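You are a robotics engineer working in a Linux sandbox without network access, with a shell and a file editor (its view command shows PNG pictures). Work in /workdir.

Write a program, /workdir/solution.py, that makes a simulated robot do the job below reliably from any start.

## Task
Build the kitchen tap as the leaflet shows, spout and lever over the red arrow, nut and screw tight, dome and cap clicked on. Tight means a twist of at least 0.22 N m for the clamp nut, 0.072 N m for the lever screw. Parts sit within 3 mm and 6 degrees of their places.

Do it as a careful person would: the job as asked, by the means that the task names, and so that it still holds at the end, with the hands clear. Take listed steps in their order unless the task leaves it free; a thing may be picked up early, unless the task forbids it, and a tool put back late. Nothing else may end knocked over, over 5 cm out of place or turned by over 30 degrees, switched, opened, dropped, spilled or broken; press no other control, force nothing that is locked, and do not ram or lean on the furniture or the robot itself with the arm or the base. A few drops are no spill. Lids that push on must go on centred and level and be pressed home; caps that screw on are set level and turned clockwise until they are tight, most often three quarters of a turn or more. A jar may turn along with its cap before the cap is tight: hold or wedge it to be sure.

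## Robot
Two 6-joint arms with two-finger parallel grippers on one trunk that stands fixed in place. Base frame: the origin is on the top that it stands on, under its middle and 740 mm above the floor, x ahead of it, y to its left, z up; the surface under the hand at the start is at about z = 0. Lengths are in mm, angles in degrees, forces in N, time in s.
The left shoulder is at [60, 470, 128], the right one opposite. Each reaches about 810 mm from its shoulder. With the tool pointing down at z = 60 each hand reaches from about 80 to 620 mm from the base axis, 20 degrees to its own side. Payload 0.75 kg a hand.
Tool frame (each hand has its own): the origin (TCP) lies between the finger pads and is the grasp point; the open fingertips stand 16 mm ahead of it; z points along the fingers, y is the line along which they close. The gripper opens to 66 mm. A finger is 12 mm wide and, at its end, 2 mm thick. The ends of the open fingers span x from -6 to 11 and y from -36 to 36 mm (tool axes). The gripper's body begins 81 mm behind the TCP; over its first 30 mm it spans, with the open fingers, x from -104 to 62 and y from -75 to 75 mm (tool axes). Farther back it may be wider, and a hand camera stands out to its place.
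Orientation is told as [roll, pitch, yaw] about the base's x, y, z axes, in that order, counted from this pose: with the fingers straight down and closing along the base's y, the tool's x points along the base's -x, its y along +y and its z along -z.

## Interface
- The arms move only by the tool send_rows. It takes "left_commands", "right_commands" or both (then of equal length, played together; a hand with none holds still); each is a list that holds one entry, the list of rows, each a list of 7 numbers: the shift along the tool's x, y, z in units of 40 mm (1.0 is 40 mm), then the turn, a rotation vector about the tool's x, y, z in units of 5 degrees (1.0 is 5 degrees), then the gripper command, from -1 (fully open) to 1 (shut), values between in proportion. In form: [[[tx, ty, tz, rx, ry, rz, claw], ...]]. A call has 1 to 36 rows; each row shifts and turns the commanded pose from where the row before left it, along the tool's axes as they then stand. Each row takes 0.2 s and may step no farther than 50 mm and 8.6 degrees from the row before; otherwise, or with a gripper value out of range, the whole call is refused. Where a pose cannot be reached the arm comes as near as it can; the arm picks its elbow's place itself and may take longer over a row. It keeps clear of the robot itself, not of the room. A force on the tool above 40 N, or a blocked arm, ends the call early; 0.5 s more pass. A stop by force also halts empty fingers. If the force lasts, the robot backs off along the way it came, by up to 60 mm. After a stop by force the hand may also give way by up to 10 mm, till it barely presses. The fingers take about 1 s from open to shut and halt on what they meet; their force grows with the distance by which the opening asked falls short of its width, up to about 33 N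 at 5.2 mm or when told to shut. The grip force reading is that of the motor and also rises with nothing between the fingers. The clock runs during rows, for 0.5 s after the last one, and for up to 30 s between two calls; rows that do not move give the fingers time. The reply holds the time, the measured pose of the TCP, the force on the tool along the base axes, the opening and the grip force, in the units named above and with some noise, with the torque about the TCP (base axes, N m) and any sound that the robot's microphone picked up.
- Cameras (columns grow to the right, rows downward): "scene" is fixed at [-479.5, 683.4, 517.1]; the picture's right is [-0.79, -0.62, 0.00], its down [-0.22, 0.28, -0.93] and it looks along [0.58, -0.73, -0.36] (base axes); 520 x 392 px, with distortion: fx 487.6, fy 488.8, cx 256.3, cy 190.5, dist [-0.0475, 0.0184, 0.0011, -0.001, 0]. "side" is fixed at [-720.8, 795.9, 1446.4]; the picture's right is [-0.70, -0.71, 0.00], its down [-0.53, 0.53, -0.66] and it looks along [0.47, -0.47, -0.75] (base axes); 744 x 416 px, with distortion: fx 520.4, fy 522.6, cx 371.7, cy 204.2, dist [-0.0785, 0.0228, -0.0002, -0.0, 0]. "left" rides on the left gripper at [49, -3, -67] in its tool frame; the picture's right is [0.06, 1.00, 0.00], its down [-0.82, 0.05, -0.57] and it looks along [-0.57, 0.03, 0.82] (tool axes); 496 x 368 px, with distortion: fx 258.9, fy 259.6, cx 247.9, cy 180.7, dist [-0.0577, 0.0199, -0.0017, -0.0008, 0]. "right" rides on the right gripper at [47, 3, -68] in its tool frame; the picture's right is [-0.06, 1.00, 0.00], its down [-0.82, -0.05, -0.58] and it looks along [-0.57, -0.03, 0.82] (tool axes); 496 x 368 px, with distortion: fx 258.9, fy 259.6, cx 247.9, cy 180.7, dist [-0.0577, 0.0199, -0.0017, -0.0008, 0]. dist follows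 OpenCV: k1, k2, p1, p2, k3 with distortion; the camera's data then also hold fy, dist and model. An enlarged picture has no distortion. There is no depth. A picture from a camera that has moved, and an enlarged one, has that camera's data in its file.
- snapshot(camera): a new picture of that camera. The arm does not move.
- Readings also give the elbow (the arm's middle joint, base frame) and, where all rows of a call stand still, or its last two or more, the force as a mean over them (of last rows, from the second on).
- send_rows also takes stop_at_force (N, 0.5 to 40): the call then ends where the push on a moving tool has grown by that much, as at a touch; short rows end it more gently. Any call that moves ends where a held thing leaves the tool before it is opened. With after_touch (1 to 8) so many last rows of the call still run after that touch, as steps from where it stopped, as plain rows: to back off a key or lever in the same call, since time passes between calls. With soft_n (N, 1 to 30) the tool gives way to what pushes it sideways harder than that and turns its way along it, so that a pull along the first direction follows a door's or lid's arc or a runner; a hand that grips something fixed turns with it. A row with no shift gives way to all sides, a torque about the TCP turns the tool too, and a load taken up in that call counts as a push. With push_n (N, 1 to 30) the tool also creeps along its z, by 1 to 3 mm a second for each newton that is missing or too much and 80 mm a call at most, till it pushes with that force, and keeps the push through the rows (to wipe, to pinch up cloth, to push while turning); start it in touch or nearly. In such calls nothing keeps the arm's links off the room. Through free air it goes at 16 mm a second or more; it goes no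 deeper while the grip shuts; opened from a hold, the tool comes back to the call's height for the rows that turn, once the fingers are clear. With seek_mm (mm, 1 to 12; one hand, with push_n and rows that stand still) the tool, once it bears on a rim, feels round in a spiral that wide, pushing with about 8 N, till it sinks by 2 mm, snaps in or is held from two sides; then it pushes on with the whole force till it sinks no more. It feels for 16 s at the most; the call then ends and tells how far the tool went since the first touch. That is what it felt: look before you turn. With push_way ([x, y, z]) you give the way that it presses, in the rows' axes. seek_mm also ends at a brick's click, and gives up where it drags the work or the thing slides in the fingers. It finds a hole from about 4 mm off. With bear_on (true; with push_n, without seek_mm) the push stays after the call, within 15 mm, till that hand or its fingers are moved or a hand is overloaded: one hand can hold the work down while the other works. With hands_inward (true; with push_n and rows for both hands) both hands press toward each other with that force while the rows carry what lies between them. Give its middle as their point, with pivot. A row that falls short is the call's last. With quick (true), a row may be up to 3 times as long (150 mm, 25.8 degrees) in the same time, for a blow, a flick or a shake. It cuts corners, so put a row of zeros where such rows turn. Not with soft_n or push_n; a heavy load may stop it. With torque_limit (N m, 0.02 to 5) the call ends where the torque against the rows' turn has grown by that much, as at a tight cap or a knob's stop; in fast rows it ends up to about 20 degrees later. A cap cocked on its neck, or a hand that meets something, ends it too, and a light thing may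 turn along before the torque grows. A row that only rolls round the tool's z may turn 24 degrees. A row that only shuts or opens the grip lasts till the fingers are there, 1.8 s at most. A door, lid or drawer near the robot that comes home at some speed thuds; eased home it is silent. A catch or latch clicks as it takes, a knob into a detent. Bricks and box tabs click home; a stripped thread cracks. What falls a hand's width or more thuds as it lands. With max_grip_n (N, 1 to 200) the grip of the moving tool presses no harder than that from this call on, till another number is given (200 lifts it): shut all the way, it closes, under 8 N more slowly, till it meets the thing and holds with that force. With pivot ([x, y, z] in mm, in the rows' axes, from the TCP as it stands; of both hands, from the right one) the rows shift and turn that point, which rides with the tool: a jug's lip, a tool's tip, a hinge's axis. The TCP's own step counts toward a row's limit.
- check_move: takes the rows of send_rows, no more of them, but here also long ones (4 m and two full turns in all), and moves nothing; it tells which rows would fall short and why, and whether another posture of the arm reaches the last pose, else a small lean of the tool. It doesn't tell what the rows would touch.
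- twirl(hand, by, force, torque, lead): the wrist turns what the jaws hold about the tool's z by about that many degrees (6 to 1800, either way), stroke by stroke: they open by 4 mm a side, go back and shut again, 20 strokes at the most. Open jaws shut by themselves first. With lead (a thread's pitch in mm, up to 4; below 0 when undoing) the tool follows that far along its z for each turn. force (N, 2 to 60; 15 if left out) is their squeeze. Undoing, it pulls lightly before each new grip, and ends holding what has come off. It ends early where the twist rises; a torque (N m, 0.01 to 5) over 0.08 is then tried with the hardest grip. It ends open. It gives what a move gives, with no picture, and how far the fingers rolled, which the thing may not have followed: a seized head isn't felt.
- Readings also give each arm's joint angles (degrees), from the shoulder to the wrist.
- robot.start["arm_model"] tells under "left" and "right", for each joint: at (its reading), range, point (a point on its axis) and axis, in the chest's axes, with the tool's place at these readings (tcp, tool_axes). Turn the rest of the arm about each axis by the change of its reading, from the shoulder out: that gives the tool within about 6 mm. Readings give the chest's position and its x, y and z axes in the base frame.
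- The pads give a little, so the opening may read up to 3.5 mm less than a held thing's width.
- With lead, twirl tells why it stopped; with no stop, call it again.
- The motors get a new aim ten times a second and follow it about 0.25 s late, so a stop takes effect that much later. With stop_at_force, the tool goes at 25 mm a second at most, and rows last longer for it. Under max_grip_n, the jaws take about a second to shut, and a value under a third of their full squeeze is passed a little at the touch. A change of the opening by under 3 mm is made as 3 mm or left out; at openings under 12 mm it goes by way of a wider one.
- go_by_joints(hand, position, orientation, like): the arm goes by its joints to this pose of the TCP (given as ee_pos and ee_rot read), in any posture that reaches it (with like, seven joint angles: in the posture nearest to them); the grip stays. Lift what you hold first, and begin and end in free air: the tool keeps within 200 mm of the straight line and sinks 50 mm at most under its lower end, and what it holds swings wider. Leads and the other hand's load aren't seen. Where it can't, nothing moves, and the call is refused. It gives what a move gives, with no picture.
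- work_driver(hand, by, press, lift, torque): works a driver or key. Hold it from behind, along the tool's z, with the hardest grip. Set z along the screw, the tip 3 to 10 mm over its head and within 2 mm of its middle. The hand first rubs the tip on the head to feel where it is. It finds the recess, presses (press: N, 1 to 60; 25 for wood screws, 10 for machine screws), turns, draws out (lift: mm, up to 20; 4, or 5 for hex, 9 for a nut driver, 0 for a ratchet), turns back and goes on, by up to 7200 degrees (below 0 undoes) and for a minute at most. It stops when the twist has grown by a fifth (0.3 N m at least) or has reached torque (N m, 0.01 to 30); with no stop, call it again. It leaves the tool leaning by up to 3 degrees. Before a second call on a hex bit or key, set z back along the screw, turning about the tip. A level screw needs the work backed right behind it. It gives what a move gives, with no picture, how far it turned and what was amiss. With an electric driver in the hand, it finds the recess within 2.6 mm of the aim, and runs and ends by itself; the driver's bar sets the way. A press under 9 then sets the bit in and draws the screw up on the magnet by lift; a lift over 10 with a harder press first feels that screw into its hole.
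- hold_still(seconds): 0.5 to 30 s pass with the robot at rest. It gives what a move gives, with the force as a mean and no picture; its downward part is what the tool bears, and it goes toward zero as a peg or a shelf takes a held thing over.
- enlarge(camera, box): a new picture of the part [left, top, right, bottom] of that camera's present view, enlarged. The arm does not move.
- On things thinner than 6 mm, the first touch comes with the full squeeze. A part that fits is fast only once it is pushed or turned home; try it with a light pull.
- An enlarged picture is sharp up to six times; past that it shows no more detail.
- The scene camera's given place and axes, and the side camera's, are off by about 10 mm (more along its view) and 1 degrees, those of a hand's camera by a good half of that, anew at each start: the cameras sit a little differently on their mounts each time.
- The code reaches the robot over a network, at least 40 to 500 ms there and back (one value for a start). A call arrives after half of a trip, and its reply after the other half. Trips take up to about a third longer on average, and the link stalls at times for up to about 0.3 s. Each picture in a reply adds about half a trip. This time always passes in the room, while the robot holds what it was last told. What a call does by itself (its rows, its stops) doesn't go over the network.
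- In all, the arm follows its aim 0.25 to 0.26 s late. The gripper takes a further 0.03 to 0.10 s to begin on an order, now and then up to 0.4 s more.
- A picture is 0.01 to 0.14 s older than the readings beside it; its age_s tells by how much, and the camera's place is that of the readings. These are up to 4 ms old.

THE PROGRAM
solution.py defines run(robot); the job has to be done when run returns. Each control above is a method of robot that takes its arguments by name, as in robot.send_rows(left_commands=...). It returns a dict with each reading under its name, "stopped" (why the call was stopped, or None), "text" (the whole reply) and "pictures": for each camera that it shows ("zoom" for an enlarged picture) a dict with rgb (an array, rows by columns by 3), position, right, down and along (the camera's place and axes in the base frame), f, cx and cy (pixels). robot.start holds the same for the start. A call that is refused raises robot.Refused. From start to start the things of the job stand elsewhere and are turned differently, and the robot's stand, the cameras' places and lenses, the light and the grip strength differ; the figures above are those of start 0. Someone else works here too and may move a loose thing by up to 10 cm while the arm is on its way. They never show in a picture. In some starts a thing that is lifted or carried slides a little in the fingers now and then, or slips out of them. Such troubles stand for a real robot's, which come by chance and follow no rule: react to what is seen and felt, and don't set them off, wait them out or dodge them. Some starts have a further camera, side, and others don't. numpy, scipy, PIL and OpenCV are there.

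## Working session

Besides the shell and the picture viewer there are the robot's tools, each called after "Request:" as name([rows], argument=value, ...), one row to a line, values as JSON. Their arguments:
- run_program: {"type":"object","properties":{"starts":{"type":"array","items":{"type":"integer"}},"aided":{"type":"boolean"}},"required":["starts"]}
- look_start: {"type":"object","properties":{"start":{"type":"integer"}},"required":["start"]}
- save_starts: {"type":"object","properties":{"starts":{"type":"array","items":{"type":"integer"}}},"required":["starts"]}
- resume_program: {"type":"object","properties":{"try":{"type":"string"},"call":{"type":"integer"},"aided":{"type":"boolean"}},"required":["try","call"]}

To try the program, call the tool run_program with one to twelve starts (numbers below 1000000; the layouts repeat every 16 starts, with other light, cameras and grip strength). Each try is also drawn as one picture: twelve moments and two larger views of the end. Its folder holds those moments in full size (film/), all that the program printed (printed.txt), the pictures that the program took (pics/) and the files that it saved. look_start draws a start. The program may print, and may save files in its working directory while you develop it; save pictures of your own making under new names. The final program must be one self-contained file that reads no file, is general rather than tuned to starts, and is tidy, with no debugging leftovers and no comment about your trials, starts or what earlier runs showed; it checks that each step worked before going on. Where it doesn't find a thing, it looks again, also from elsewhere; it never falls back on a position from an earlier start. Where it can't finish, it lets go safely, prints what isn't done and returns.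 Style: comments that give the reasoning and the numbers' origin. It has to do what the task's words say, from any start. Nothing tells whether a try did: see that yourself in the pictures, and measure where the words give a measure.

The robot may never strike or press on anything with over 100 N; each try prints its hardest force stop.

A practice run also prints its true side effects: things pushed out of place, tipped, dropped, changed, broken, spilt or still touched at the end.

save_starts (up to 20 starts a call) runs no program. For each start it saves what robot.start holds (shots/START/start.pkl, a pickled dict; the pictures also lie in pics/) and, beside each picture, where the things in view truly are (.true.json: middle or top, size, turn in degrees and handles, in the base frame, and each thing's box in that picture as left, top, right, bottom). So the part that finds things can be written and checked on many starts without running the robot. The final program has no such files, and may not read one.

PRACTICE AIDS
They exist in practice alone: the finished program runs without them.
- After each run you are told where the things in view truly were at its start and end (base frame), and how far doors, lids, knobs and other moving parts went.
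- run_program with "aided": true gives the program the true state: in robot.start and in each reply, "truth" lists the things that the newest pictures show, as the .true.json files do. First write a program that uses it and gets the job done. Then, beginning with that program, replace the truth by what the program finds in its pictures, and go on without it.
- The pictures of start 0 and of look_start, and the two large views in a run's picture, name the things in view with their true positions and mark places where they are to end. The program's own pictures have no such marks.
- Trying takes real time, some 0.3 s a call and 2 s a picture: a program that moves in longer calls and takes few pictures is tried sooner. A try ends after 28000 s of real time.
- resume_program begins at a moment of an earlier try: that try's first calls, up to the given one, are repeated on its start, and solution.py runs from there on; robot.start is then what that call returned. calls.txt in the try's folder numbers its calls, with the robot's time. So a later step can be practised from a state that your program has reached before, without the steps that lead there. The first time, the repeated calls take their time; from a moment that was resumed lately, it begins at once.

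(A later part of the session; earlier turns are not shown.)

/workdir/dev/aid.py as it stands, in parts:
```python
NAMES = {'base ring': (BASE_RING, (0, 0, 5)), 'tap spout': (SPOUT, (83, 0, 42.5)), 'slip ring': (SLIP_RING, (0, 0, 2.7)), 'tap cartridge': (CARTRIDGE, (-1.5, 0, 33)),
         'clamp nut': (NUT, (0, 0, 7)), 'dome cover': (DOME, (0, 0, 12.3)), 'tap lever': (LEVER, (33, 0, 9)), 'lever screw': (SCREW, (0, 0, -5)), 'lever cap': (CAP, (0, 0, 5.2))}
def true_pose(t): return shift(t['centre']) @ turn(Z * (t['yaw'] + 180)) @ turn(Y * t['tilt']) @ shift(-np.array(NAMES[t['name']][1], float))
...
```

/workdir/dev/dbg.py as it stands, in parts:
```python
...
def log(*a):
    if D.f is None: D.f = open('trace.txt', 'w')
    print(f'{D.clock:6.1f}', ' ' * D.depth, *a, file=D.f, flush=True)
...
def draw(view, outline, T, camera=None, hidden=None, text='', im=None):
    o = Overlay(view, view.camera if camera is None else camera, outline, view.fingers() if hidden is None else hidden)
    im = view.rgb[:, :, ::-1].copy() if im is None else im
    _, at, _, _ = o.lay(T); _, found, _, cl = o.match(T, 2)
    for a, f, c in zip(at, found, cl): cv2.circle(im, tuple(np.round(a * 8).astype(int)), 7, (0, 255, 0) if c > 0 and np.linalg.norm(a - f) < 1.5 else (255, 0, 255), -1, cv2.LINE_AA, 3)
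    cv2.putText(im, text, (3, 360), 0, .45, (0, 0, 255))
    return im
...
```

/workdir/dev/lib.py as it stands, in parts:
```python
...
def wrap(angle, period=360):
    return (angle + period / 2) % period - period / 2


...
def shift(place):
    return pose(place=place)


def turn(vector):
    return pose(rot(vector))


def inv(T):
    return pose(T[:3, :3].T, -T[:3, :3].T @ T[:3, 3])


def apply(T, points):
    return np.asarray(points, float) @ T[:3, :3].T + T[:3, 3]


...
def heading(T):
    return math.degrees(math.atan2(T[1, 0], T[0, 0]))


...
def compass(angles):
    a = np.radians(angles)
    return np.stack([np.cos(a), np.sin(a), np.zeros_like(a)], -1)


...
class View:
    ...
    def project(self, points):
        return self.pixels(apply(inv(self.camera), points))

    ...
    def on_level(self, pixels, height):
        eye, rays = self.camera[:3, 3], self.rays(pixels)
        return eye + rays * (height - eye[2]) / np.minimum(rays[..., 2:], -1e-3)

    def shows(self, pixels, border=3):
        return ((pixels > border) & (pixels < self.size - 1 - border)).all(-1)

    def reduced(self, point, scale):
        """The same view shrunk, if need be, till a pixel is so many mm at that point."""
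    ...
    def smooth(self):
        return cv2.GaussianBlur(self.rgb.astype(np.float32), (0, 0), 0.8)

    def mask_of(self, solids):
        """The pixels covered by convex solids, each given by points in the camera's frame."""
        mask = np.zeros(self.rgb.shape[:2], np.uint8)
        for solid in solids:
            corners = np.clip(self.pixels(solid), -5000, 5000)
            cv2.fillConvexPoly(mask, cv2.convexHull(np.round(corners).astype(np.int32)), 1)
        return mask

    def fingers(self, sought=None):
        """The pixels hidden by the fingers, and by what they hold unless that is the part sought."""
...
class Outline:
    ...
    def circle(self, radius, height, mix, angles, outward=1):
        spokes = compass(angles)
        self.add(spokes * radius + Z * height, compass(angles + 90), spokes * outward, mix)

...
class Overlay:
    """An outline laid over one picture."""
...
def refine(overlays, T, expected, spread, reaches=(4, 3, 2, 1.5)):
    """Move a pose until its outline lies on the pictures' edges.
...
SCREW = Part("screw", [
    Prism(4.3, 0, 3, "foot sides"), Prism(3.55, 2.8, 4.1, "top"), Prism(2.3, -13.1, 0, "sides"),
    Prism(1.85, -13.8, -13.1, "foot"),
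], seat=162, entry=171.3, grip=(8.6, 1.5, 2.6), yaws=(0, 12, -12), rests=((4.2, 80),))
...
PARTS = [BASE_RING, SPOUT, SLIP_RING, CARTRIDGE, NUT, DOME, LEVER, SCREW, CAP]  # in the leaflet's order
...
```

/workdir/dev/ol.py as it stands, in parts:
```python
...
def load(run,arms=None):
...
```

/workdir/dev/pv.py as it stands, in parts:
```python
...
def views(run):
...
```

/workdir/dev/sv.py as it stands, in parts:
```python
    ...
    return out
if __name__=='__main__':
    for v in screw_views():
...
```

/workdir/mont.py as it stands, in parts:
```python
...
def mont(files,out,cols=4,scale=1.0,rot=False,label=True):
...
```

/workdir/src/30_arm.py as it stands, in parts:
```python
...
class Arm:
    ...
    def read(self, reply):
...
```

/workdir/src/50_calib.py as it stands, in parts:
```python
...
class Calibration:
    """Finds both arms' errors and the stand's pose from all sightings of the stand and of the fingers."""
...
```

```bash
cd /workdir && export OMP_NUM_THREADS=1; cat > dev/ds.py <<'E'
"""survey dataset"""
from pv import *
exec(open('/workdir/dev/aid.py').read().split('def refresh')[0])
RUNS=sorted(glob.glob('/workdir/runs/023_*'))
def cell(run,cls=None):
    S,vs=views(run); c=(cls or Job)(S['robot']); c.arms=[S['arms']['left'],S['arms']['right']]
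    c.calibration=Calibration(c.arms,S['stand']); c.overviews=[vs[i] for i in S['overviews'] if i<68]; c.details=[vs[i] for i in S['details']]
    T={}
    for v in vs[:68]: T.update(getattr(v,'truth',{}))
    c.truth=T; c.true={p:true_pose(T[n]) for n,(p,_) in NAMES.items() if n in T}; c.centres={p:np.array(T[n]['centre']) for n,(p,_) in NAMES.items() if n in T}; c.vs=vs; c.name=run[-2:]
    return c
E
python3 - <<'E'
import sys; sys.path.insert(0,'dev')
from ds import *
ims=[]
for run in RUNS:
    c=cell(run); p=c.centres[SCREW]; k=0
    for v in c.details:
        u=v.project(p)
        if v.shows(u,10) and not v.fingers()[int(u[1]),int(u[0])] and k<5:
            im=cv2.resize(cv2.getRectSubPix(v.rgb[:,:,::-1].copy(),(80,80),tuple(u)),None,fx=2,fy=2,interpolation=cv2.INTER_CUBIC); cv2.putText(im,f'{c.name}:{v.index}',(2,12),0,.4,(0,0,255)); ims.append(im); k+=1
    print(c.name,k,len(c.overviews),{p.name:sum(bool(v.shows(u:=v.project(T[:3,3]),10) and not v.fingers()[int(u[1]),int(u[0])]) for v in c.details) for p,T in c.true.items()}.values())
mont(ims,'v/a.png',8,1)
E
```

```text
19 3 20 dict_values([4, 7, 3, 2, 3, 4, 4, 3, 3])
23 2 21 dict_values([5, 7, 3, 5, 4, 2, 1, 2, 4])
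33 5 21 dict_values([3, 3, 4, 3, 3, 4, 3, 5, 5])
34 5 21 dict_values([3, 4, 4, 3, 2, 5, 5, 6, 2])
36 3 21 dict_values([2, 5, 3, 3, 6, 1, 7, 3, 7])
41 4 21 dict_values([4, 4, 2, 5, 7, 3, 3, 4, 2])
42 4 21 dict_values([3, 5, 3, 3, 3, 1, 1, 4, 5])
43 2 21 dict_values([3, 2, 2, 5, 5, 5, 1, 2, 2])
45 5 21 dict_values([4, 5, 3, 2, 2, 4, 7, 5, 2])
46 2 21 dict_values([3, 5, 2, 8, 3, 5, 2, 2, 3])
```

View /workdir/v/a.png

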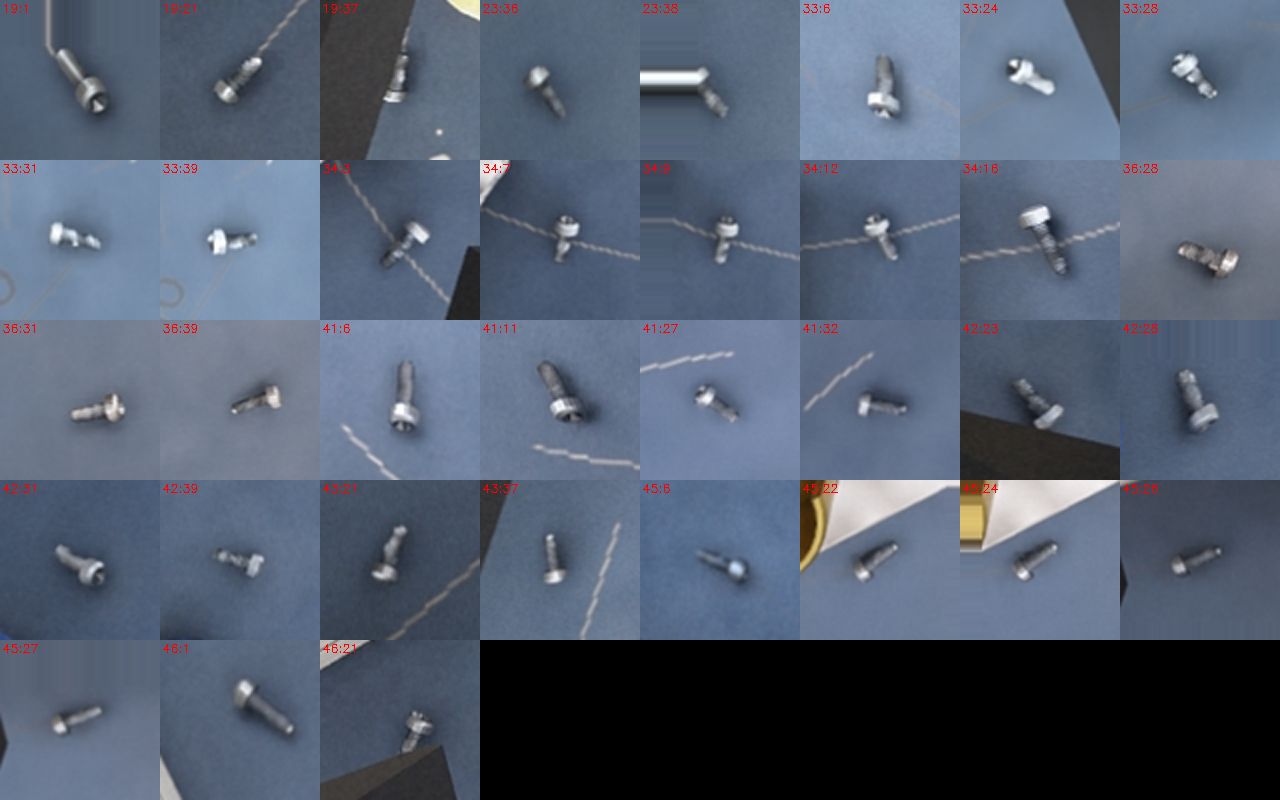

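```bash
cd /workdir && export OMP_NUM_THREADS=1; python3 - <<'E'
import pickle,glob
for f in sorted(glob.glob('runs/0[12]*/log.pkl')):
    try: L=pickle.load(open(f,'rb'))
    except Exception: continue
    prev=None
    for i,(n,kw,r) in enumerate(L):
        if 'left the tool' in str(r.get('stopped')) or 'thud' in str(r.get('heard')):
            s='left' if 'left_commands' in kw or kw.get('hand')=='left' else 'right'
            print(f[5:16],i,r['clock'],n,s,prev[s+'_ee_pos'],'->',r[s+'_ee_pos'],'w',prev[s+'_width'],r[s+'_width'],r.get('heard'),len(kw.get(s+'_commands',[[]])[0]))
        if 'left_ee_pos' in r: prev=r
E
```

```text
014_start19 144 217.3 send_rows left [301.5, 152.2, 62.1] -> [299.8, 153.6, 102.1] w 49.8 0.0 None 5
019_start19 1213 1581.4 send_rows left [279.7, 15.2, 183.4] -> [286.0, 17.9, 182.8] w 8.0 0.0 None 21
019_start19 1256 1627.6 send_rows left [280.0, 14.3, 184.4] -> [274.4, 12.3, 184.1] w 7.6 0.0 None 21
019_start19 1348 1743.6 send_rows left [279.7, 15.0, 182.0] -> [286.5, 16.9, 182.2] w 8.0 0.0 None 21
019_start28 1198 1703.8 send_rows left [280.9, 10.6, 180.9] -> [281.1, 11.1, 183.6] w 7.7 0.2 None 21
022_start19 383 548.0 send_rows left [148.1, 45.9, 51.2] -> [147.1, 50.6, 145.3] w 48.3 0.0 None 30
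023_start19 461 587.7 send_rows left [147.8, 49.6, 52.1] -> [147.9, 50.0, 56.8] w 48.6 0.0 None 30
023_start34 218 251.9 send_rows left [438.5, 50.8, 82.0] -> [438.2, 51.4, 151.7] w 50.0 0.0 None 18
023_start34 659 786.2 send_rows right [308.1, -91.7, 51.3] -> [184.9, -35.1, 56.5] w 35.7 0.0 None 7
023_start34 1158 1336.0 send_rows left [329.2, 61.0, 180.9] -> [329.3, 62.2, 182.9] w 7.8 0.0 None 21
023_start34 1402 1561.2 send_rows left [329.3, 60.0, 178.6] -> [336.2, 62.7, 178.7] w 8.0 0.0 None 21
023_start34 1480 1629.8 send_rows left [331.2, 61.8, 180.7] -> [330.1, 60.7, 182.8] w 7.4 0.0 None 1
023_start42 1249 1629.9 send_rows left [279.4, 16.8, 189.5] -> [279.1, 16.8, 189.8] w 0.0 0.0 None 1
023_start45 340 495.4 send_rows right [486.2, -242.4, 82.9] -> [487.2, -242.2, 89.5] w 23.7 0.0 None 36
023_start46 558 676.8 send_rows right [254.7, -72.9, 290.4] -> [143.0, 12.3, 76.7] w 35.8 0.0 None 23
```

```bash
cd /workdir && export OMP_NUM_THREADS=1; cat > dev/t1.py <<'E'
from ds import *
import time
BENCH_CORNER, BENCH_SIZE = np.array([-60, -600]), np.array([800, 1200])
def from_above(view, image, height, step):
    """part of the bench map that the view covers"""
    corners = view.on_level(np.array([(0,0),(1,0),(0,1),(1,1)]) * view.size, height)[:, :2]
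    low, high = (((c - BENCH_CORNER).clip(0, BENCH_SIZE - step) / step).astype(int) for c in (corners.min(0), corners.max(0)))
    K = np.array([[view.f,0,view.centre[0]],[0,view.f,view.centre[1]],[0,0,1]])
    x,y = BENCH_CORNER + low*step
    H = K @ inv(view.camera)[:3] @ np.array([[0,step,x],[step,0,y],[0,0,height],[0,0,1]])
    return tuple(map(slice, low, high+1)), cv2.warpPerspective(image, H, tuple((high+1-low)[::-1]), flags=cv2.WARP_INVERSE_MAP|cv2.INTER_LINEAR)
def edge_field(prep, height):
    total = np.zeros((*BENCH_SIZE, 3), np.float32)
    for view, image in prep:
        where, flat = from_above(view, image, height, 1)
        seen = cv2.erode((flat[...,3]>0.99).astype(np.uint8), np.ones((3,3),np.uint8))>0
        if not seen.any(): continue
        dy, dx = (cv2.Sobel(flat[...,:3].copy(), -1, *d)/8 for d in ((1,0),(0,1)))
        xx,xy,yy = (np.einsum('ijk,ijk->ij',a,b) for a,b in ((dx,dx),(dx,dy),(dy,dy)))
        energy = xx+yy
        norm = cv2.dilate(energy, np.ones((3,3),np.uint8)) + 25*max(0.5,np.median(energy[seen]))
        total[where] += np.dstack([(xx-yy)/norm, 2*xy/norm, np.ones_like(norm)])*seen[...,None]
    return total[...,:2]/(total[...,2:]+0.2)
def ring_votes(field, r):
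    n=int(r+4); x,y=np.mgrid[-n:n+1,-n:n+1]; w=np.exp(-0.5*(np.hypot(x,y)-r)**2/1.0); a=2*np.arctan2(y,x); w/=2*np.pi*r
    return cv2.filter2D(field[...,0],-1,w*np.cos(a))+cv2.filter2D(field[...,1],-1,w*np.sin(a))
def peaks(v,n,r=14):
    v=v.copy(); out=[]
    for _ in range(n):
        _,s,_,b=cv2.minMaxLoc(v); out.append((s,np.array(b[::-1])+BENCH_CORNER)); cv2.circle(v,b,r,-9,-1)
    return out
if __name__=='__main__':
  for run in RUNS:
    c=cell(run); t=time.time(); prep=[(v,np.dstack([v.smooth(),1-v.fingers()]).astype(np.float32)) for v in c.details]; F={}; line=''
    for p in PARTS:
        if p is SCREW: continue
        best=None
        for rest in p.rests:
            rings=[(np.linalg.norm(q.rim[0],axis=1).mean(),4*round(apply(rest,Z*q.high)[2]/4)) for q in p.pieces if 'top' in q.edges and len(q.corners)>=12]
            for r,h in rings:
                if h not in F: F[h]=edge_field(prep,h)
            v=sum(ring_votes(F[h],r)*r for r,h in rings)/sum(r for r,h in rings); best=v if best is None else np.maximum(v,best)
        true=apply(c.true[p],Z*p.pieces[0].high)[:2]; pk=peaks(best,8); d=[np.linalg.norm(q-true) for s,q in pk]; k=int(np.argmin(d))
        line+=f' | {p.name[:4]} #{k} d{d[k]:.0f} {pk[k][0]:.2f}/{pk[k==0][0]:.2f}'
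    print(c.name,f'{time.time()-t:.0f}s',line)
  cv2.imwrite('v/a.png',(np.linalg.norm(F[8],axis=2)*255)[::-1,::-1])
E
python3 dev/t1.py
```

```text
19 8s  | base #0 d1 1.06/0.90 | spou #0 d1 0.70/0.58 | slip #0 d2 1.17/0.71 | cart #0 d0 0.77/0.61 | clam #1 d1 0.74/0.91 | dome #1 d1 0.71/0.75 | leve #0 d0 0.85/0.73 | cap #0 d1 0.82/0.72
23 8s  | base #0 d6 1.00/0.99 | spou #0 d5 1.09/0.59 | slip #0 d4 1.29/0.79 | cart #0 d3 0.88/0.60 | clam #1 d6 0.86/0.95 | dome #0 d5 0.85/0.79 | leve #1 d7 0.75/0.79 | cap #0 d5 0.90/0.72
33 8s  | base #0 d3 0.95/0.80 | spou #0 d3 0.84/0.56 | slip #0 d1 1.14/0.67 | cart #0 d2 0.93/0.45 | clam #0 d3 1.03/0.73 | dome #0 d3 0.88/0.69 | leve #0 d2 0.74/0.59 | cap #0 d2 1.00/0.88
34 8s  | base #0 d2 1.01/0.81 | spou #0 d1 0.68/0.37 | slip #0 d2 1.21/0.68 | cart #0 d1 0.79/0.44 | clam #0 d3 1.05/0.79 | dome #0 d2 0.72/0.67 | leve #0 d3 0.79/0.65 | cap #0 d3 0.77/0.77
36 8s  | base #0 d4 1.03/0.87 | spou #0 d5 0.94/0.66 | slip #0 d4 1.22/0.83 | cart #0 d6 0.94/0.60 | clam #0 d4 1.02/0.84 | dome #0 d5 0.85/0.76 | leve #0 d6 0.88/0.74 | cap #0 d6 0.90/0.78
41 9s  | base #1 d2 0.87/0.90 | spou #0 d2 0.72/0.68 | slip #0 d2 1.13/0.66 | cart #0 d2 0.86/0.53 | clam #0 d1 1.14/0.78 | dome #0 d2 0.88/0.65 | leve #0 d4 0.96/0.61 | cap #0 d2 0.93/0.82
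42 8s  | base #0 d2 1.03/0.94 | spou #0 d2 0.78/0.63 | slip #0 d3 1.18/0.72 | cart #0 d2 0.97/0.58 | clam #0 d4 1.11/0.88 | dome #0 d1 0.84/0.77 | leve #0 d3 0.86/0.77 | cap #0 d1 0.78/0.65
43 8s  | base #0 d4 0.97/0.91 | spou #1 d4 0.65/0.75 | slip #0 d3 1.10/0.76 | cart #0 d4 0.78/0.67 | clam #0 d4 0.87/0.85 | dome #0 d4 0.87/0.73 | leve #0 d5 1.00/0.75 | cap #0 d4 0.90/0.66
45 9s  | base #1 d2 0.89/0.93 | spou #0 d2 0.72/0.58 | slip #0 d2 1.18/0.66 | cart #0 d5 0.89/0.51 | clam #0 d6 1.03/0.85 | dome #0 d3 0.84/0.73 | leve #0 d2 0.88/0.71 | cap #0 d4 0.99/0.63
46 8s  | base #0 d8 0.98/0.94 | spou #0 d8 0.76/0.60 | slip #0 d8 1.24/0.75 | cart #0 d8 0.94/0.57 | clam #0 d7 0.92/0.88 | dome #0 d7 0.88/0.77 | leve #0 d7 0.90/0.74 | cap #0 d7 0.85/0.63[ WARN:0@99.655] global loadsave.cpp:1063 imwrite_ Unsupported depth image for selected encoder is fallbacked to CV_8U.
```

View /workdir/v/a.png

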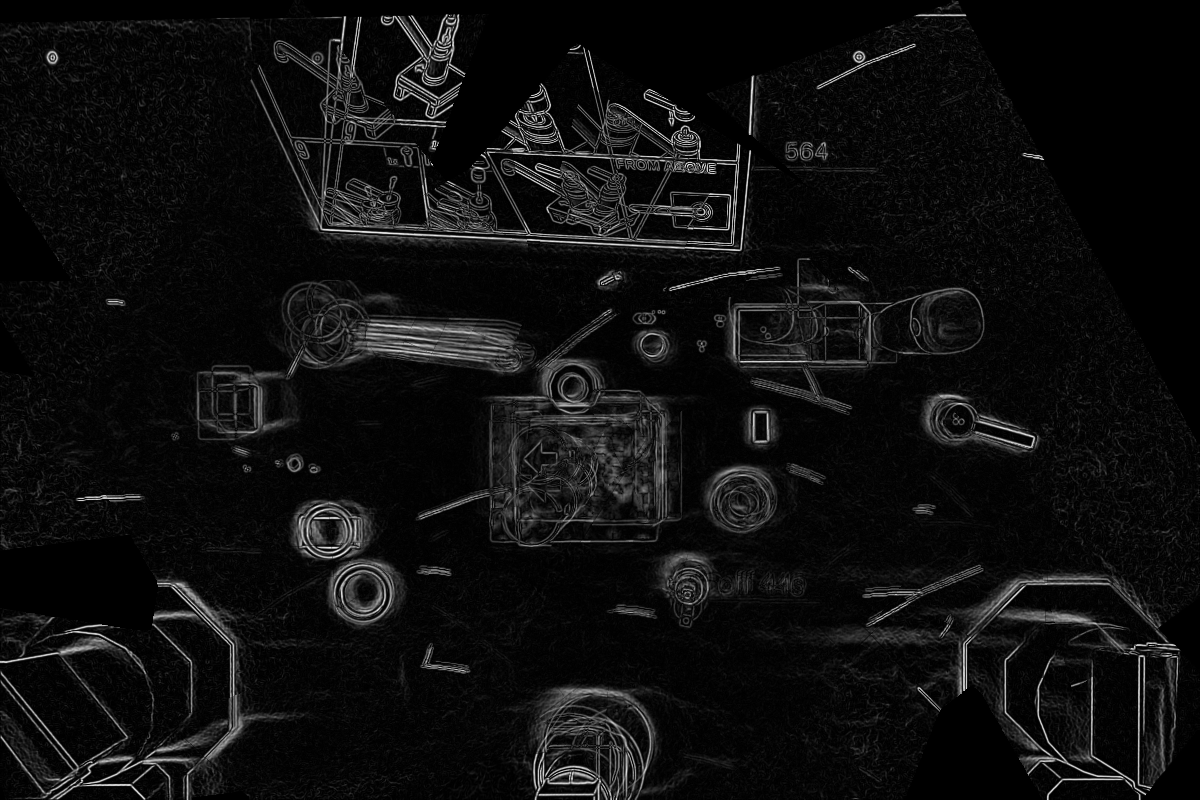

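```bash
cd /workdir && export OMP_NUM_THREADS=1
cat > dev/t2.py <<'E'
from ds import *
out=[]
for run in sorted(glob.glob('runs/019_*')+glob.glob('runs/02[23]_*')):
    try: S,vs=views(run)
    except Exception as e: continue
    k=0
    for v in vs:
        f=[f for f in getattr(v,'fits',[]) if f[0]=='screw']
        if f and k<4 and f[0][1][2,3]<12 and v.part is None:
            v.run=run[5:]; v.T=f[0][1]; v.old=f[0][2:]; out.append(v); k+=1
print(len(out))
for v in out: v.arm.robot=None
pickle.dump(out,open('/tmp/screws.pkl','wb'))
E
python3 dev/t2.py; cat > dev/t3.py <<'E'
from ds import *
vs=pickle.load(open('/tmp/screws.pkl','rb'))
def unrest(view, scale):
    im=view.smooth(); k=int(20/scale)|1
    off=im-cv2.medianBlur(view.rgb,k)
    slope=np.sqrt(sum((cv2.Sobel(im,-1,*d)**2).sum(-1) for d in ((1,0),(0,1))))/8
    g=max(.8,np.median(slope))
    return slope**2/(slope**2+(4*g)**2)
if __name__=='__main__':
  ims=[]
  for v in vs[::2]:
    p=apply(v.T,[0,0,-5]); r=v.reduced(p,.25); u=tuple(r.project(p)); b=unrest(r,.25)
    ims+=[cv2.getRectSubPix(r.rgb[:,:,::-1].copy(),(130,130),u),cv2.cvtColor(cv2.getRectSubPix((b*255).astype(np.uint8),(130,130),u),cv2.COLOR_GRAY2BGR)]
  mont(ims,'v/a.png',10,1)
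E
python3 dev/t3.py
```

```text
49
```

View /workdir/v/a.png

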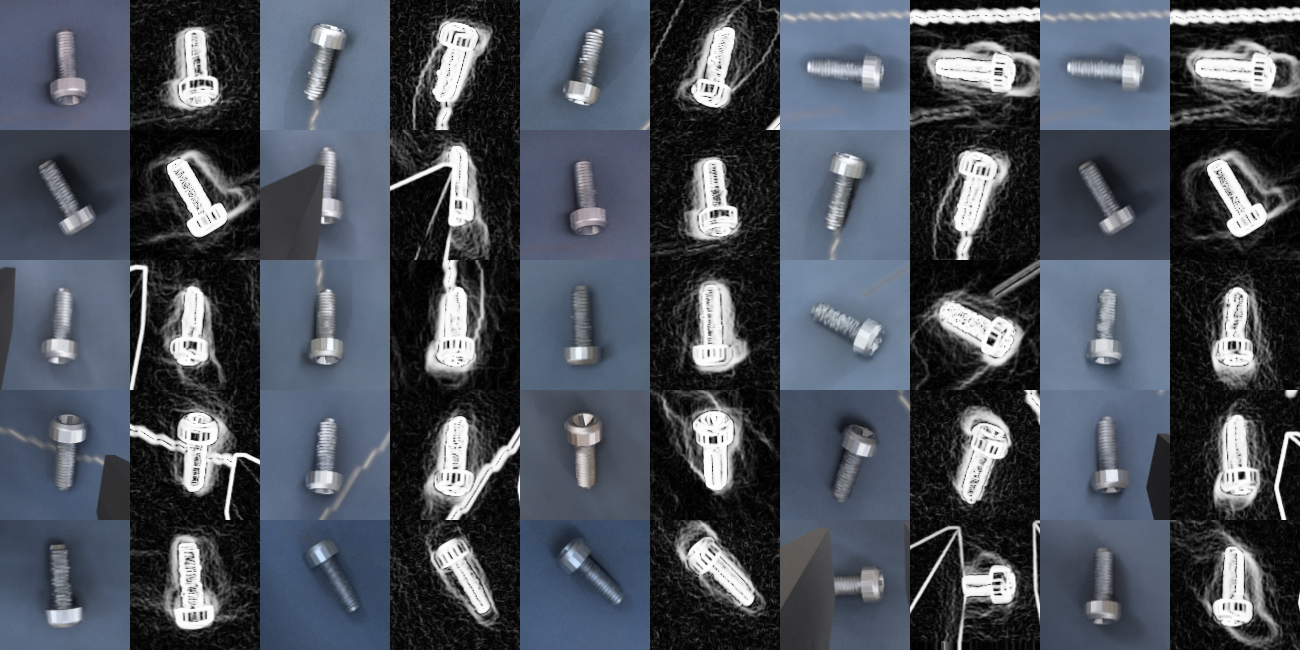

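```bash
cd /workdir && export OMP_NUM_THREADS=1; cat > dev/t4.py <<'E'
from ds import *
import t1,time
from t1 import *
def unrest(view,K=6):
    image=view.smooth()
    detail=cv2.GaussianBlur(((image-cv2.GaussianBlur(image,(0,0),1.2))**2).sum(-1),(0,0),1.0)
    return detail/(detail+K**2*max(0.1,np.median(detail)))
def fit_screw(view,guesses,reach,K=6):
    view=view.reduced(guesses[0][:3,3],0.25); hidden=view.fingers(); to_camera=inv(view.camera)
    span=int(reach*view.f/apply(to_camera,guesses[0][:3,3])[2])+1
    found=np.pad(unrest(view,K)*(1-hidden),span); best=(0,guesses[0])
    for T in guesses:
        drawn=view.mask_of([apply(to_camera@T,s) for s in SCREW.solids])*(1-hidden)
        left,top,w,h=cv2.boundingRect(cv2.dilate(drawn,np.ones((25,25),np.uint8)))
        if not w: continue
        drawn=cv2.blur(cv2.dilate(drawn,np.ones((3,3),np.uint8))[top:top+h,left:left+w].astype(np.float32),(3,3))
        near=cv2.dilate((drawn>0).astype(np.uint8),cv2.getStructuringElement(cv2.MORPH_ELLIPSE,(17,17)))*(1-hidden[top:top+h,left:left+w])-drawn
        votes=cv2.matchTemplate(found[top:top+h+2*span,left:left+w+2*span],drawn/drawn.sum()-near.clip(0)/near.clip(0).sum(),cv2.TM_CCORR)
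        _,score,_,at=cv2.minMaxLoc(votes)
        if score>best[0]:
            p=T[:3,3]; best=score,shift(view.on_level(view.project(p)+at-span,p[2])-p)@T
    fit=refine([Overlay(view,view.camera,SCREW.outline,hidden)],best[1],best[1],[.7,.7,3,.3,.3,.3],(2,1.5))
    return best[0],best[1],fit
if __name__=='__main__':
  vs=pickle.load(open('/tmp/screws.pkl','rb')); ims=[]
  for v in vs:
    mid=SCREW.corners.mean(0); at=apply(v.T,mid)
    gs=[shift((at-apply(g,mid))*[1,1,0])@g for g in (turn(Z*yaw)@SCREW.rests[0] for yaw in range(0,360,8))]
    t=time.time(); s,T,f=fit_screw(v,gs,10); t=time.time()-t
    s2=fit_screw(v,[g for g in gs if abs(wrap(heading(g)-heading(T)))>60],10)[0]
    print(v.run[4:],v.index,f'{s:.2f} flip {s2:.2f} sh {f.share:.2f} old {v.old[0]:.2f} dh {wrap(heading(f.pose)-heading(v.T)):.0f}',(f.pose-v.T)[:2,3].round(1),(f.pose-T)[:2,3].round(1),f'{t:.1f}s')
    r=v.reduced(at,.2); im=draw(r,SCREW.outline,f.pose); ims.append(cv2.getRectSubPix(im,(130,130),tuple(r.project(at))))
  mont(ims,'v/a.png',10,1)
E
python3 dev/t4.py
```

```text
start16 84 0.56 flip 0.41 sh 0.68 old 0.66 dh -0 [-0.1 -0. ] [0.1 0.2] 0.1s
start16 85 0.59 flip 0.52 sh 0.65 old 0.65 dh -0 [-0.1 -0.5] [0.1 0.2] 0.1s
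start19 99 0.57 flip 0.47 sh 0.51 old 0.53 dh 5 [-1.1 -0.3] [-0.  -0.1] 0.2s
start19 100 0.59 flip 0.49 sh 0.74 old 0.65 dh -0 [-0.1  0.2] [ 0.3 -0.2] 0.1s
start19 103 0.63 flip 0.48 sh 0.61 old 0.52 dh -1 [-0.3 -0.2] [ 0.2 -0. ] 0.1s
start19 104 0.63 flip 0.50 sh 0.78 old 0.64 dh -1 [-0.1 -0.4] [0.3 0.1] 0.1s
start22 94 0.63 flip 0.51 sh 0.53 old 0.44 dh -8 [-1.7 -0.4] [0.2 0.2] 0.1s
start22 95 0.57 flip 0.48 sh 0.59 old 0.49 dh 3 [0.7 0.1] [-0.2 -0. ] 0.1s
start22 98 0.63 flip 0.51 sh 0.40 old 0.42 dh -1 [-1.  -0.2] [-0.  -0.1] 0.1s
start22 99 0.56 flip 0.47 sh 0.51 old 0.46 dh -7 [ 0.3 -0.1] [0.1 0. ] 0.1s
start28 87 0.71 flip 0.54 sh 0.64 old 0.68 dh -0 [-0.1  0.7] [0.  0.1] 0.1s
start28 88 0.60 flip 0.44 sh 0.75 old 0.56 dh -1 [0.8 0.1] [-0.2  0. ] 0.1s
start28 91 0.66 flip 0.63 sh 0.54 old 0.55 dh 0 [1.8 2.2] [-0.   0.1] 0.1s
start28 93 0.64 flip 0.52 sh 0.57 old 0.53 dh -3 [ 0.6 -0.3] [-0.2 -0.2] 0.1s
start16 84 0.56 flip 0.40 sh 0.71 old 0.71 dh 0 [-0.1  0. ] [0.1 0.1] 0.1s
start16 85 0.58 flip 0.43 sh 0.72 old 0.72 dh 0 [-0.1 -0. ] [-0.1  0.1] 0.1s
start19 99 0.59 flip 0.49 sh 0.64 old 0.67 dh 3 [-0.9 -0.1] [ 0.2 -0.2] 0.1s
start19 100 0.59 flip 0.50 sh 0.78 old 0.52 dh 10 [-1.6 -0.7] [ 0.3 -0.4] 0.1s
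start28 94 0.70 flip 0.53 sh 0.61 old 0.68 dh 1 [-0.3  0.4] [ 0.1 -0.2] 0.1s
start28 95 0.61 flip 0.44 sh 0.82 old 0.88 dh -0 [1.1 0.2] [-0.1 -0. ] 0.1s
start28 98 0.62 flip 0.46 sh 0.59 old 0.53 dh -1 [-0.9  0.6] [-0.3  0.1] 0.1s
start19 152 0.57 flip 0.46 sh 0.52 old 0.64 dh 4 [-1.1 -0. ] [ 0.1 -0.3] 0.1s
start19 153 0.60 flip 0.49 sh 0.66 old 0.71 dh 1 [-0.1  0.2] [ 0.3 -0.2] 0.1s
start23 139 0.61 flip 0.49 sh 0.63 old 0.85 dh -3 [-0.6 -1.1] [-0.1  0.2] 0.1s
start23 140 0.62 flip 0.50 sh 0.64 old 0.81 dh -3 [-0.6 -1. ] [0.  0.1] 0.1s
start23 143 0.65 flip 0.53 sh 0.67 old 0.62 dh 4 [0.7 0.2] [ 0.2 -0.2] 0.1s
start33 142 0.66 flip 0.54 sh 0.65 old 0.71 dh -2 [ 0.2 -0.2] [-0.3  0.2] 0.1s
start33 143 0.72 flip 0.52 sh 0.65 old 0.73 dh 0 [-0.3 -0. ] [ 0.1 -0.2] 0.1s
start33 146 0.63 flip 0.46 sh 0.75 old 0.71 dh -1 [0.2 0.1] [-0.1 -0.4] 0.1s
start34 85 0.59 flip 0.43 sh 0.41 old 0.63 dh -5 [-0.4  0.9] [ 0. -0.] 0.1s
start34 86 0.56 flip 0.43 sh 0.43 old 0.67 dh -6 [-0.6  0.9] [-0.1  0.1] 0.1s
start34 149 0.65 flip 0.52 sh 0.43 old 0.67 dh -4 [0.7 0.4] [-0.1  0.1] 0.1s
start34 150 0.61 flip 0.52 sh 0.49 old 0.76 dh -6 [0.6 0.3] [0. 0.] 0.1s
start36 136 0.61 flip 0.53 sh 0.77 old 0.62 dh 1 [ 0.4 -0.3] [-0.3  0.2] 0.1s
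start36 137 0.67 flip 0.53 sh 0.52 old 0.60 dh 0 [-0.4 -0.5] [-0.   0.1] 0.1s
start36 140 0.66 flip 0.54 sh 0.57 old 0.56 dh 0 [ 0. -0.] [-0.1 -0.2] 0.1s
start41 135 0.54 flip 0.43 sh 0.56 old 0.41 dh 10 [-1.1 -1.9] [-0.1 -0.3] 0.1s
start41 136 0.56 flip 0.38 sh 0.45 old 0.59 dh -4 [1.  0.3] [ 0.1 -0. ] 0.1s
start41 139 0.57 flip 0.47 sh 0.61 old 0.57 dh 3 [-0.5 -0.3] [ 0.1 -0.1] 0.1s
start42 145 0.68 flip 0.51 sh 0.54 old 0.66 dh 3 [-1.1  0.4] [-0.4  0.2] 0.1s
start42 146 0.68 flip 0.48 sh 0.53 old 0.60 dh 1 [-0.1  0.8] [-0.   0.1] 0.1s
start42 149 0.71 flip 0.54 sh 0.57 old 0.58 dh 2 [ 0.4 -0.1] [-0.1 -0.2] 0.1s
start45 148 0.43 flip 0.35 sh 0.65 old 0.46 dh -0 [2.9 0.4] [-0.3  0. ] 0.1s
start45 149 0.49 flip 0.44 sh 0.47 old 0.36 dh -2 [3.4 0.5] [-0.  -0.2] 0.1s
start45 152 0.48 flip 0.43 sh 0.63 old 0.41 dh 3 [3.4 0.3] [ 0.2 -0.2] 0.1s
start45 153 0.48 flip 0.42 sh 0.55 old 0.37 dh -5 [3.3 0.2] [-0.2 -0.1] 0.1s
start46 137 0.56 flip 0.41 sh 0.61 old 0.63 dh -0 [-0. -0.] [-0.2  0.4] 0.1s
start46 138 0.55 flip 0.45 sh 0.64 old 0.71 dh -1 [ 0.1 -0.4] [-0.   0.1] 0.1s
start46 141 0.58 flip 0.44 sh 0.54 old 0.60 dh 0 [-0.1  0.1] [-0.1 -0.2] 0.1s
```

View /workdir/v/a.png

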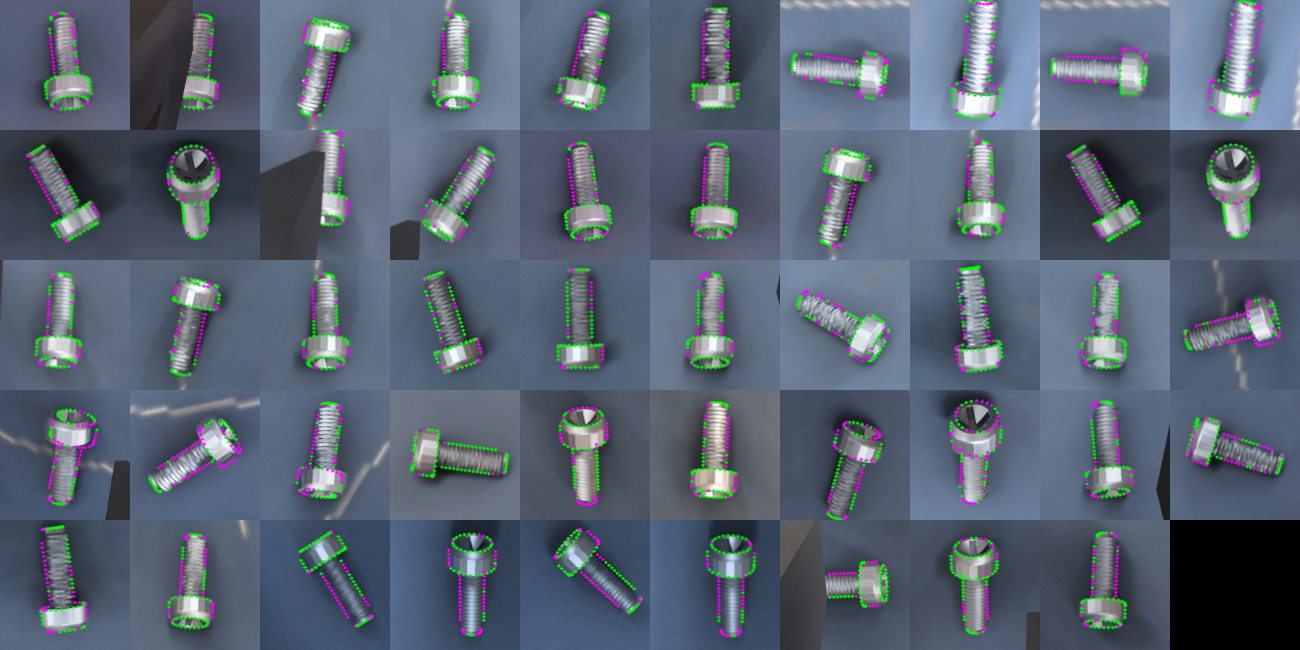

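```bash
cd /workdir && export OMP_NUM_THREADS=1; cat > dev/t5.py <<'E'
import t4
from t4 import *
vs=pickle.load(open('/tmp/screws.pkl','rb'))
for K,A,W in ((6,0,9),(4,.1,9),(4,.25,7),(4,.1,13),(3,.5,5),(3,.3,9)):
    def unrest(view,_):
        image=view.smooth()
        detail=cv2.GaussianBlur(((image-cv2.GaussianBlur(image,(0,0),1.2))**2).sum(-1),(0,0),1.0)
        return cv2.morphologyEx(detail/(detail+K**2*max(0.1,np.median(detail))+A*cv2.dilate(detail,np.ones((W,W),np.uint8))),cv2.MORPH_CLOSE,np.ones((5,5),np.uint8))
    t4.unrest=unrest; R=[]
    for v in vs:
        mid=SCREW.corners.mean(0); at=apply(v.T,mid)
        gs=[shift((at-apply(g,mid))*[1,1,0])@g for g in (turn(Z*yaw)@SCREW.rests[0] for yaw in range(0,360,6))]
        s,T,f=fit_screw(v,gs,10); s2=fit_screw(v,[g for g in gs if abs(wrap(heading(g)-heading(T)))>60],10)[0]
        r=v.reduced(at,.25); f2=refine([Overlay(r,r.camera,SCREW.outline,r.fingers())],T,T,[.7,.7,4,.5,.5,.5],(3,2,1.5))
        R.append((s,s-s2,f.share,f2.share,np.linalg.norm((f2.pose-T)[:3,3])))
    R=np.array(R); print(K,A,W,R.mean(0),np.sort(R,0)[1],R.max(0)[-1].round(2))
E
python3 dev/t5.py
```

```text
6 0 9 [0.63 0.13 0.61 0.64 0.33] [0.51 0.06 0.45 0.48 0.14] 0.6
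4 0.1 9 [0.51 0.11 0.62 0.64 0.32] [0.42 0.05 0.48 0.47 0.14] 0.67
4 0.25 7 [0.42 0.09 0.61 0.64 0.3 ] [0.35 0.04 0.45 0.47 0.14] 0.67
4 0.1 13 [0.48 0.11 0.62 0.64 0.3 ] [0.37 0.05 0.45 0.47 0.12] 0.63
3 0.5 5 [0.31 0.06 0.61 0.64 0.31] [0.22 0.02 0.47 0.47 0.14] 0.67
3 0.3 9 [0.35 0.08 0.61 0.64 0.3 ] [0.29 0.03 0.45 0.47 0.14] 0.67
```

```bash
cd /workdir && export OMP_NUM_THREADS=1; cat > dev/t6.py <<'E'
import t4
from t4 import *
def unrest(view,_=0):
    image=view.smooth()
    detail=cv2.GaussianBlur(((image-cv2.GaussianBlur(image,(0,0),1.2))**2).sum(-1),(0,0),1.0)
    return cv2.morphologyEx(detail/(detail+16*max(0.1,np.median(detail))+.25*cv2.dilate(detail,np.ones((7,7),np.uint8))),cv2.MORPH_CLOSE,np.ones((5,5),np.uint8))
def shade(view):
    g=cv2.cvtColor(view.rgb,cv2.COLOR_RGB2GRAY); b=cv2.medianBlur(g,41).astype(np.float32)+2; s=view.smooth()
    d=np.linalg.norm(s-cv2.medianBlur(view.rgb,41),axis=2)/b
    return np.dstack([((b-2-cv2.cvtColor(s,cv2.COLOR_RGB2GRAY))/b*6).clip(0,1),(d*3).clip(0,1)])
ims=[]
for run in RUNS:
    c=cell(run); total=np.zeros((*BENCH_SIZE,4),np.float32); t=time.time()
    for v in c.details:
        seen=cv2.erode(1-v.fingers(),np.ones((9,9),np.uint8)).astype(np.float32)
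        w,f=from_above(v,np.dstack([unrest(v),shade(v),seen]).astype(np.float32)*seen[...,None],3,1); total[w]+=f
    m=total[...,:3]/(total[...,3:]+.1); V=np.zeros((3,*BENCH_SIZE),np.float32)
    x,y=np.mgrid[-18:19,-18:19]
    for cs,sn,_ in compass(np.arange(0,180,15)):
        d=np.hypot((abs(x*cs+y*sn)-6).clip(0),y*cs-x*sn); a=d<3.5; b=(d>6)&(d<11); a2=d<5.5
        u=cv2.filter2D(m[...,0],-1,a/a.sum()-b/b.sum()); s=cv2.filter2D(m[...,1],-1,a2/a2.sum()-b/b.sum()); e=cv2.filter2D(m[...,2],-1,a/a.sum()-1.5*b/b.sum())
        V=np.maximum(V,[u,e,u+e+2*np.minimum(s,.15)])
    line=c.name
    for v in V:
        pk=peaks(v,40); d=[np.linalg.norm(q-c.centres[SCREW][:2]) for s,q in pk]; k=int(np.argmin(d)); line+=f' | #{k} d{d[k]:.0f} {pk[k][0]:.2f}/{pk[k==0][0]:.2f}'
    print(line,f'{time.time()-t:.0f}s')
    for s,q in pk[:8]:
        v=max(c.details,key=lambda v:-np.abs(v.project(np.r_[q,3])/v.size-.5).max()); im=cv2.resize(cv2.getRectSubPix(v.rgb[:,:,::-1].copy(),(70,70),tuple(v.project(np.r_[q,3]))),(90,90)); cv2.putText(im,f'{s:.2f}',(2,12),0,.4,(0,0,255)); ims.append(im)
mont(ims,'v/a.png',16,1)
E
python3 dev/t6.py
```

```text
19 | #18 d0 0.39/0.52 | #8 d3 0.45/0.69 | #6 d2 1.09/1.35 4s
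23 | #12 d6 0.44/0.48 | #9 d7 0.54/0.70 | #2 d7 1.26/1.32 4s
33 | #1 d3 0.50/0.55 | #18 d4 0.46/0.66 | #4 d3 1.25/1.40 3s
34 | #8 d2 0.42/0.48 | #30 d2 0.41/0.64 | #5 d2 1.14/1.41 4s
36 | #8 d7 0.47/0.50 | #21 d7 0.48/0.65 | #1 d7 1.24/1.26 4s
41 | #1 d2 0.45/0.46 | #6 d2 0.53/0.68 | #2 d1 1.25/1.41 4s
42 | #0 d1 0.50/0.45 | #10 d3 0.52/0.69 | #0 d1 1.27/1.26 3s
43 | #5 d4 0.46/0.51 | #25 d3 0.44/0.62 | #13 d4 1.15/1.35 4s
45 | #3 d1 0.44/0.45 | #20 d3 0.46/0.67 | #3 d2 1.19/1.36 4s
46 | #16 d8 0.42/0.50 | #10 d8 0.50/0.69 | #3 d8 1.22/1.42 4s
```

View /workdir/v/a.png

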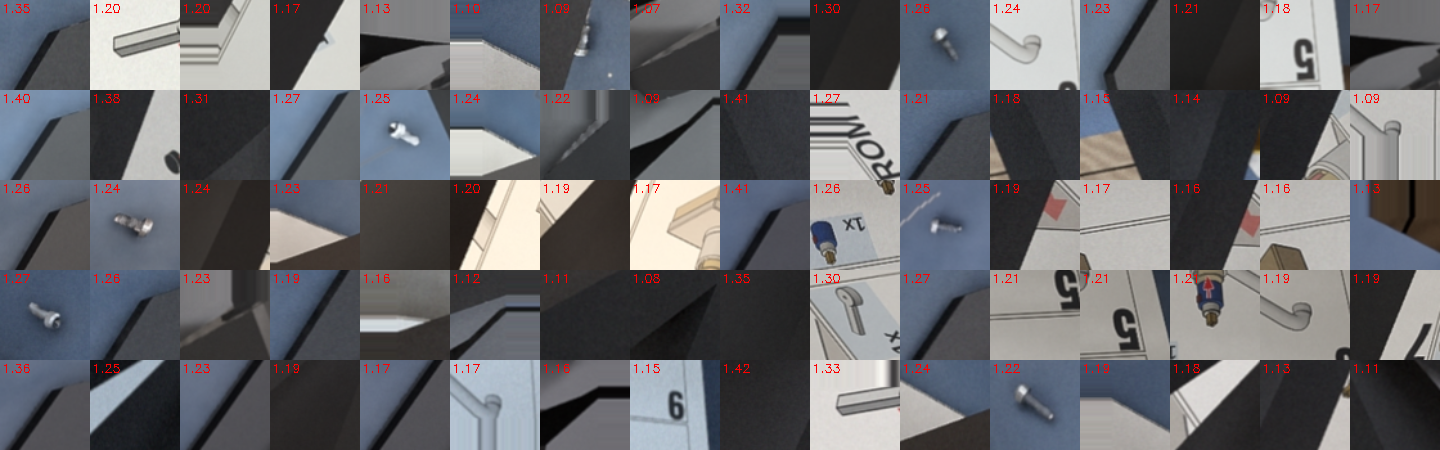

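```bash
cd /workdir && export OMP_NUM_THREADS=1; cat > dev/t7.py <<'E'
from ds import *
def tint(view):
    r,g,b=np.log(cv2.blur(view.smooth(),(3,3))+3).transpose(2,0,1); return b-r
ims=[]
for run in RUNS:
    c=cell(run); line=c.name
    for a in c.arms:
        vs=[v for v in c.overviews if v.arm is a]; al=np.concatenate([tint(v)[:150:4,::4].ravel() for v in vs]); fi=np.concatenate([tint(v)[cv2.erode(v.fingers(),np.ones((25,25)))>0][::50] for v in vs])
        line+=f' | {np.percentile(al,[5,15,25,50,75,95]).round(2)} fingers {np.median(fi):.2f}'
        if c.name in('36',):
            for v in vs[:4]: ims+=[v.rgb[:,:,::-1],cv2.applyColorMap(((tint(v)-np.median(al))*300+170).clip(0,255).astype(np.uint8),cv2.COLORMAP_TURBO)]
    print(line)
mont(ims,'v/a.png',4,.7)
E
python3 dev/t7.py
```

```text
19 | [-0.13 -0.03 -0.01  0.29  0.33  0.36] fingers -0.03 | [-0.31 -0.03  0.04  0.3   0.33  0.39] fingers -0.03
23 | [-0.1  -0.01  0.01  0.28  0.32  0.37] fingers -0.06 | [-0.29 -0.03  0.04  0.3   0.33  0.38] fingers -0.09
33 | [-0.17 -0.01  0.07  0.32  0.36  0.39] fingers 0.03 | [-0.22 -0.    0.04  0.34  0.38  0.41] fingers 0.05
34 | [-0.21 -0.02  0.06  0.35  0.39  0.42] fingers 0.06 | [-0.24 -0.    0.03  0.37  0.41  0.45] fingers 0.08
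36 | [-0.34 -0.15 -0.1   0.15  0.18  0.22] fingers -0.23 | [-0.36 -0.12 -0.06  0.21  0.25  0.29] fingers -0.20
41 | [-0.17  0.    0.23  0.34  0.37  0.42] fingers 0.01 | [-0.28 -0.01  0.1   0.35  0.4   0.45] fingers -0.02
42 | [-0.2  -0.08 -0.05  0.27  0.31  0.35] fingers -0.10 | [-0.25  0.01  0.06  0.37  0.41  0.46] fingers -0.00
43 | [-0.23 -0.04  0.04  0.29  0.33  0.37] fingers -0.02 | [-0.34 -0.05  0.02  0.3   0.34  0.38] fingers -0.02
45 | [-0.04  0.16  0.23  0.48  0.53  0.58] fingers 0.22 | [-0.29 -0.05  0.    0.29  0.34  0.39] fingers -0.08
46 | [-0.17 -0.02  0.01  0.29  0.33  0.38] fingers -0.02 | [-0.28 -0.04  0.01  0.29  0.33  0.39] fingers -0.07
```

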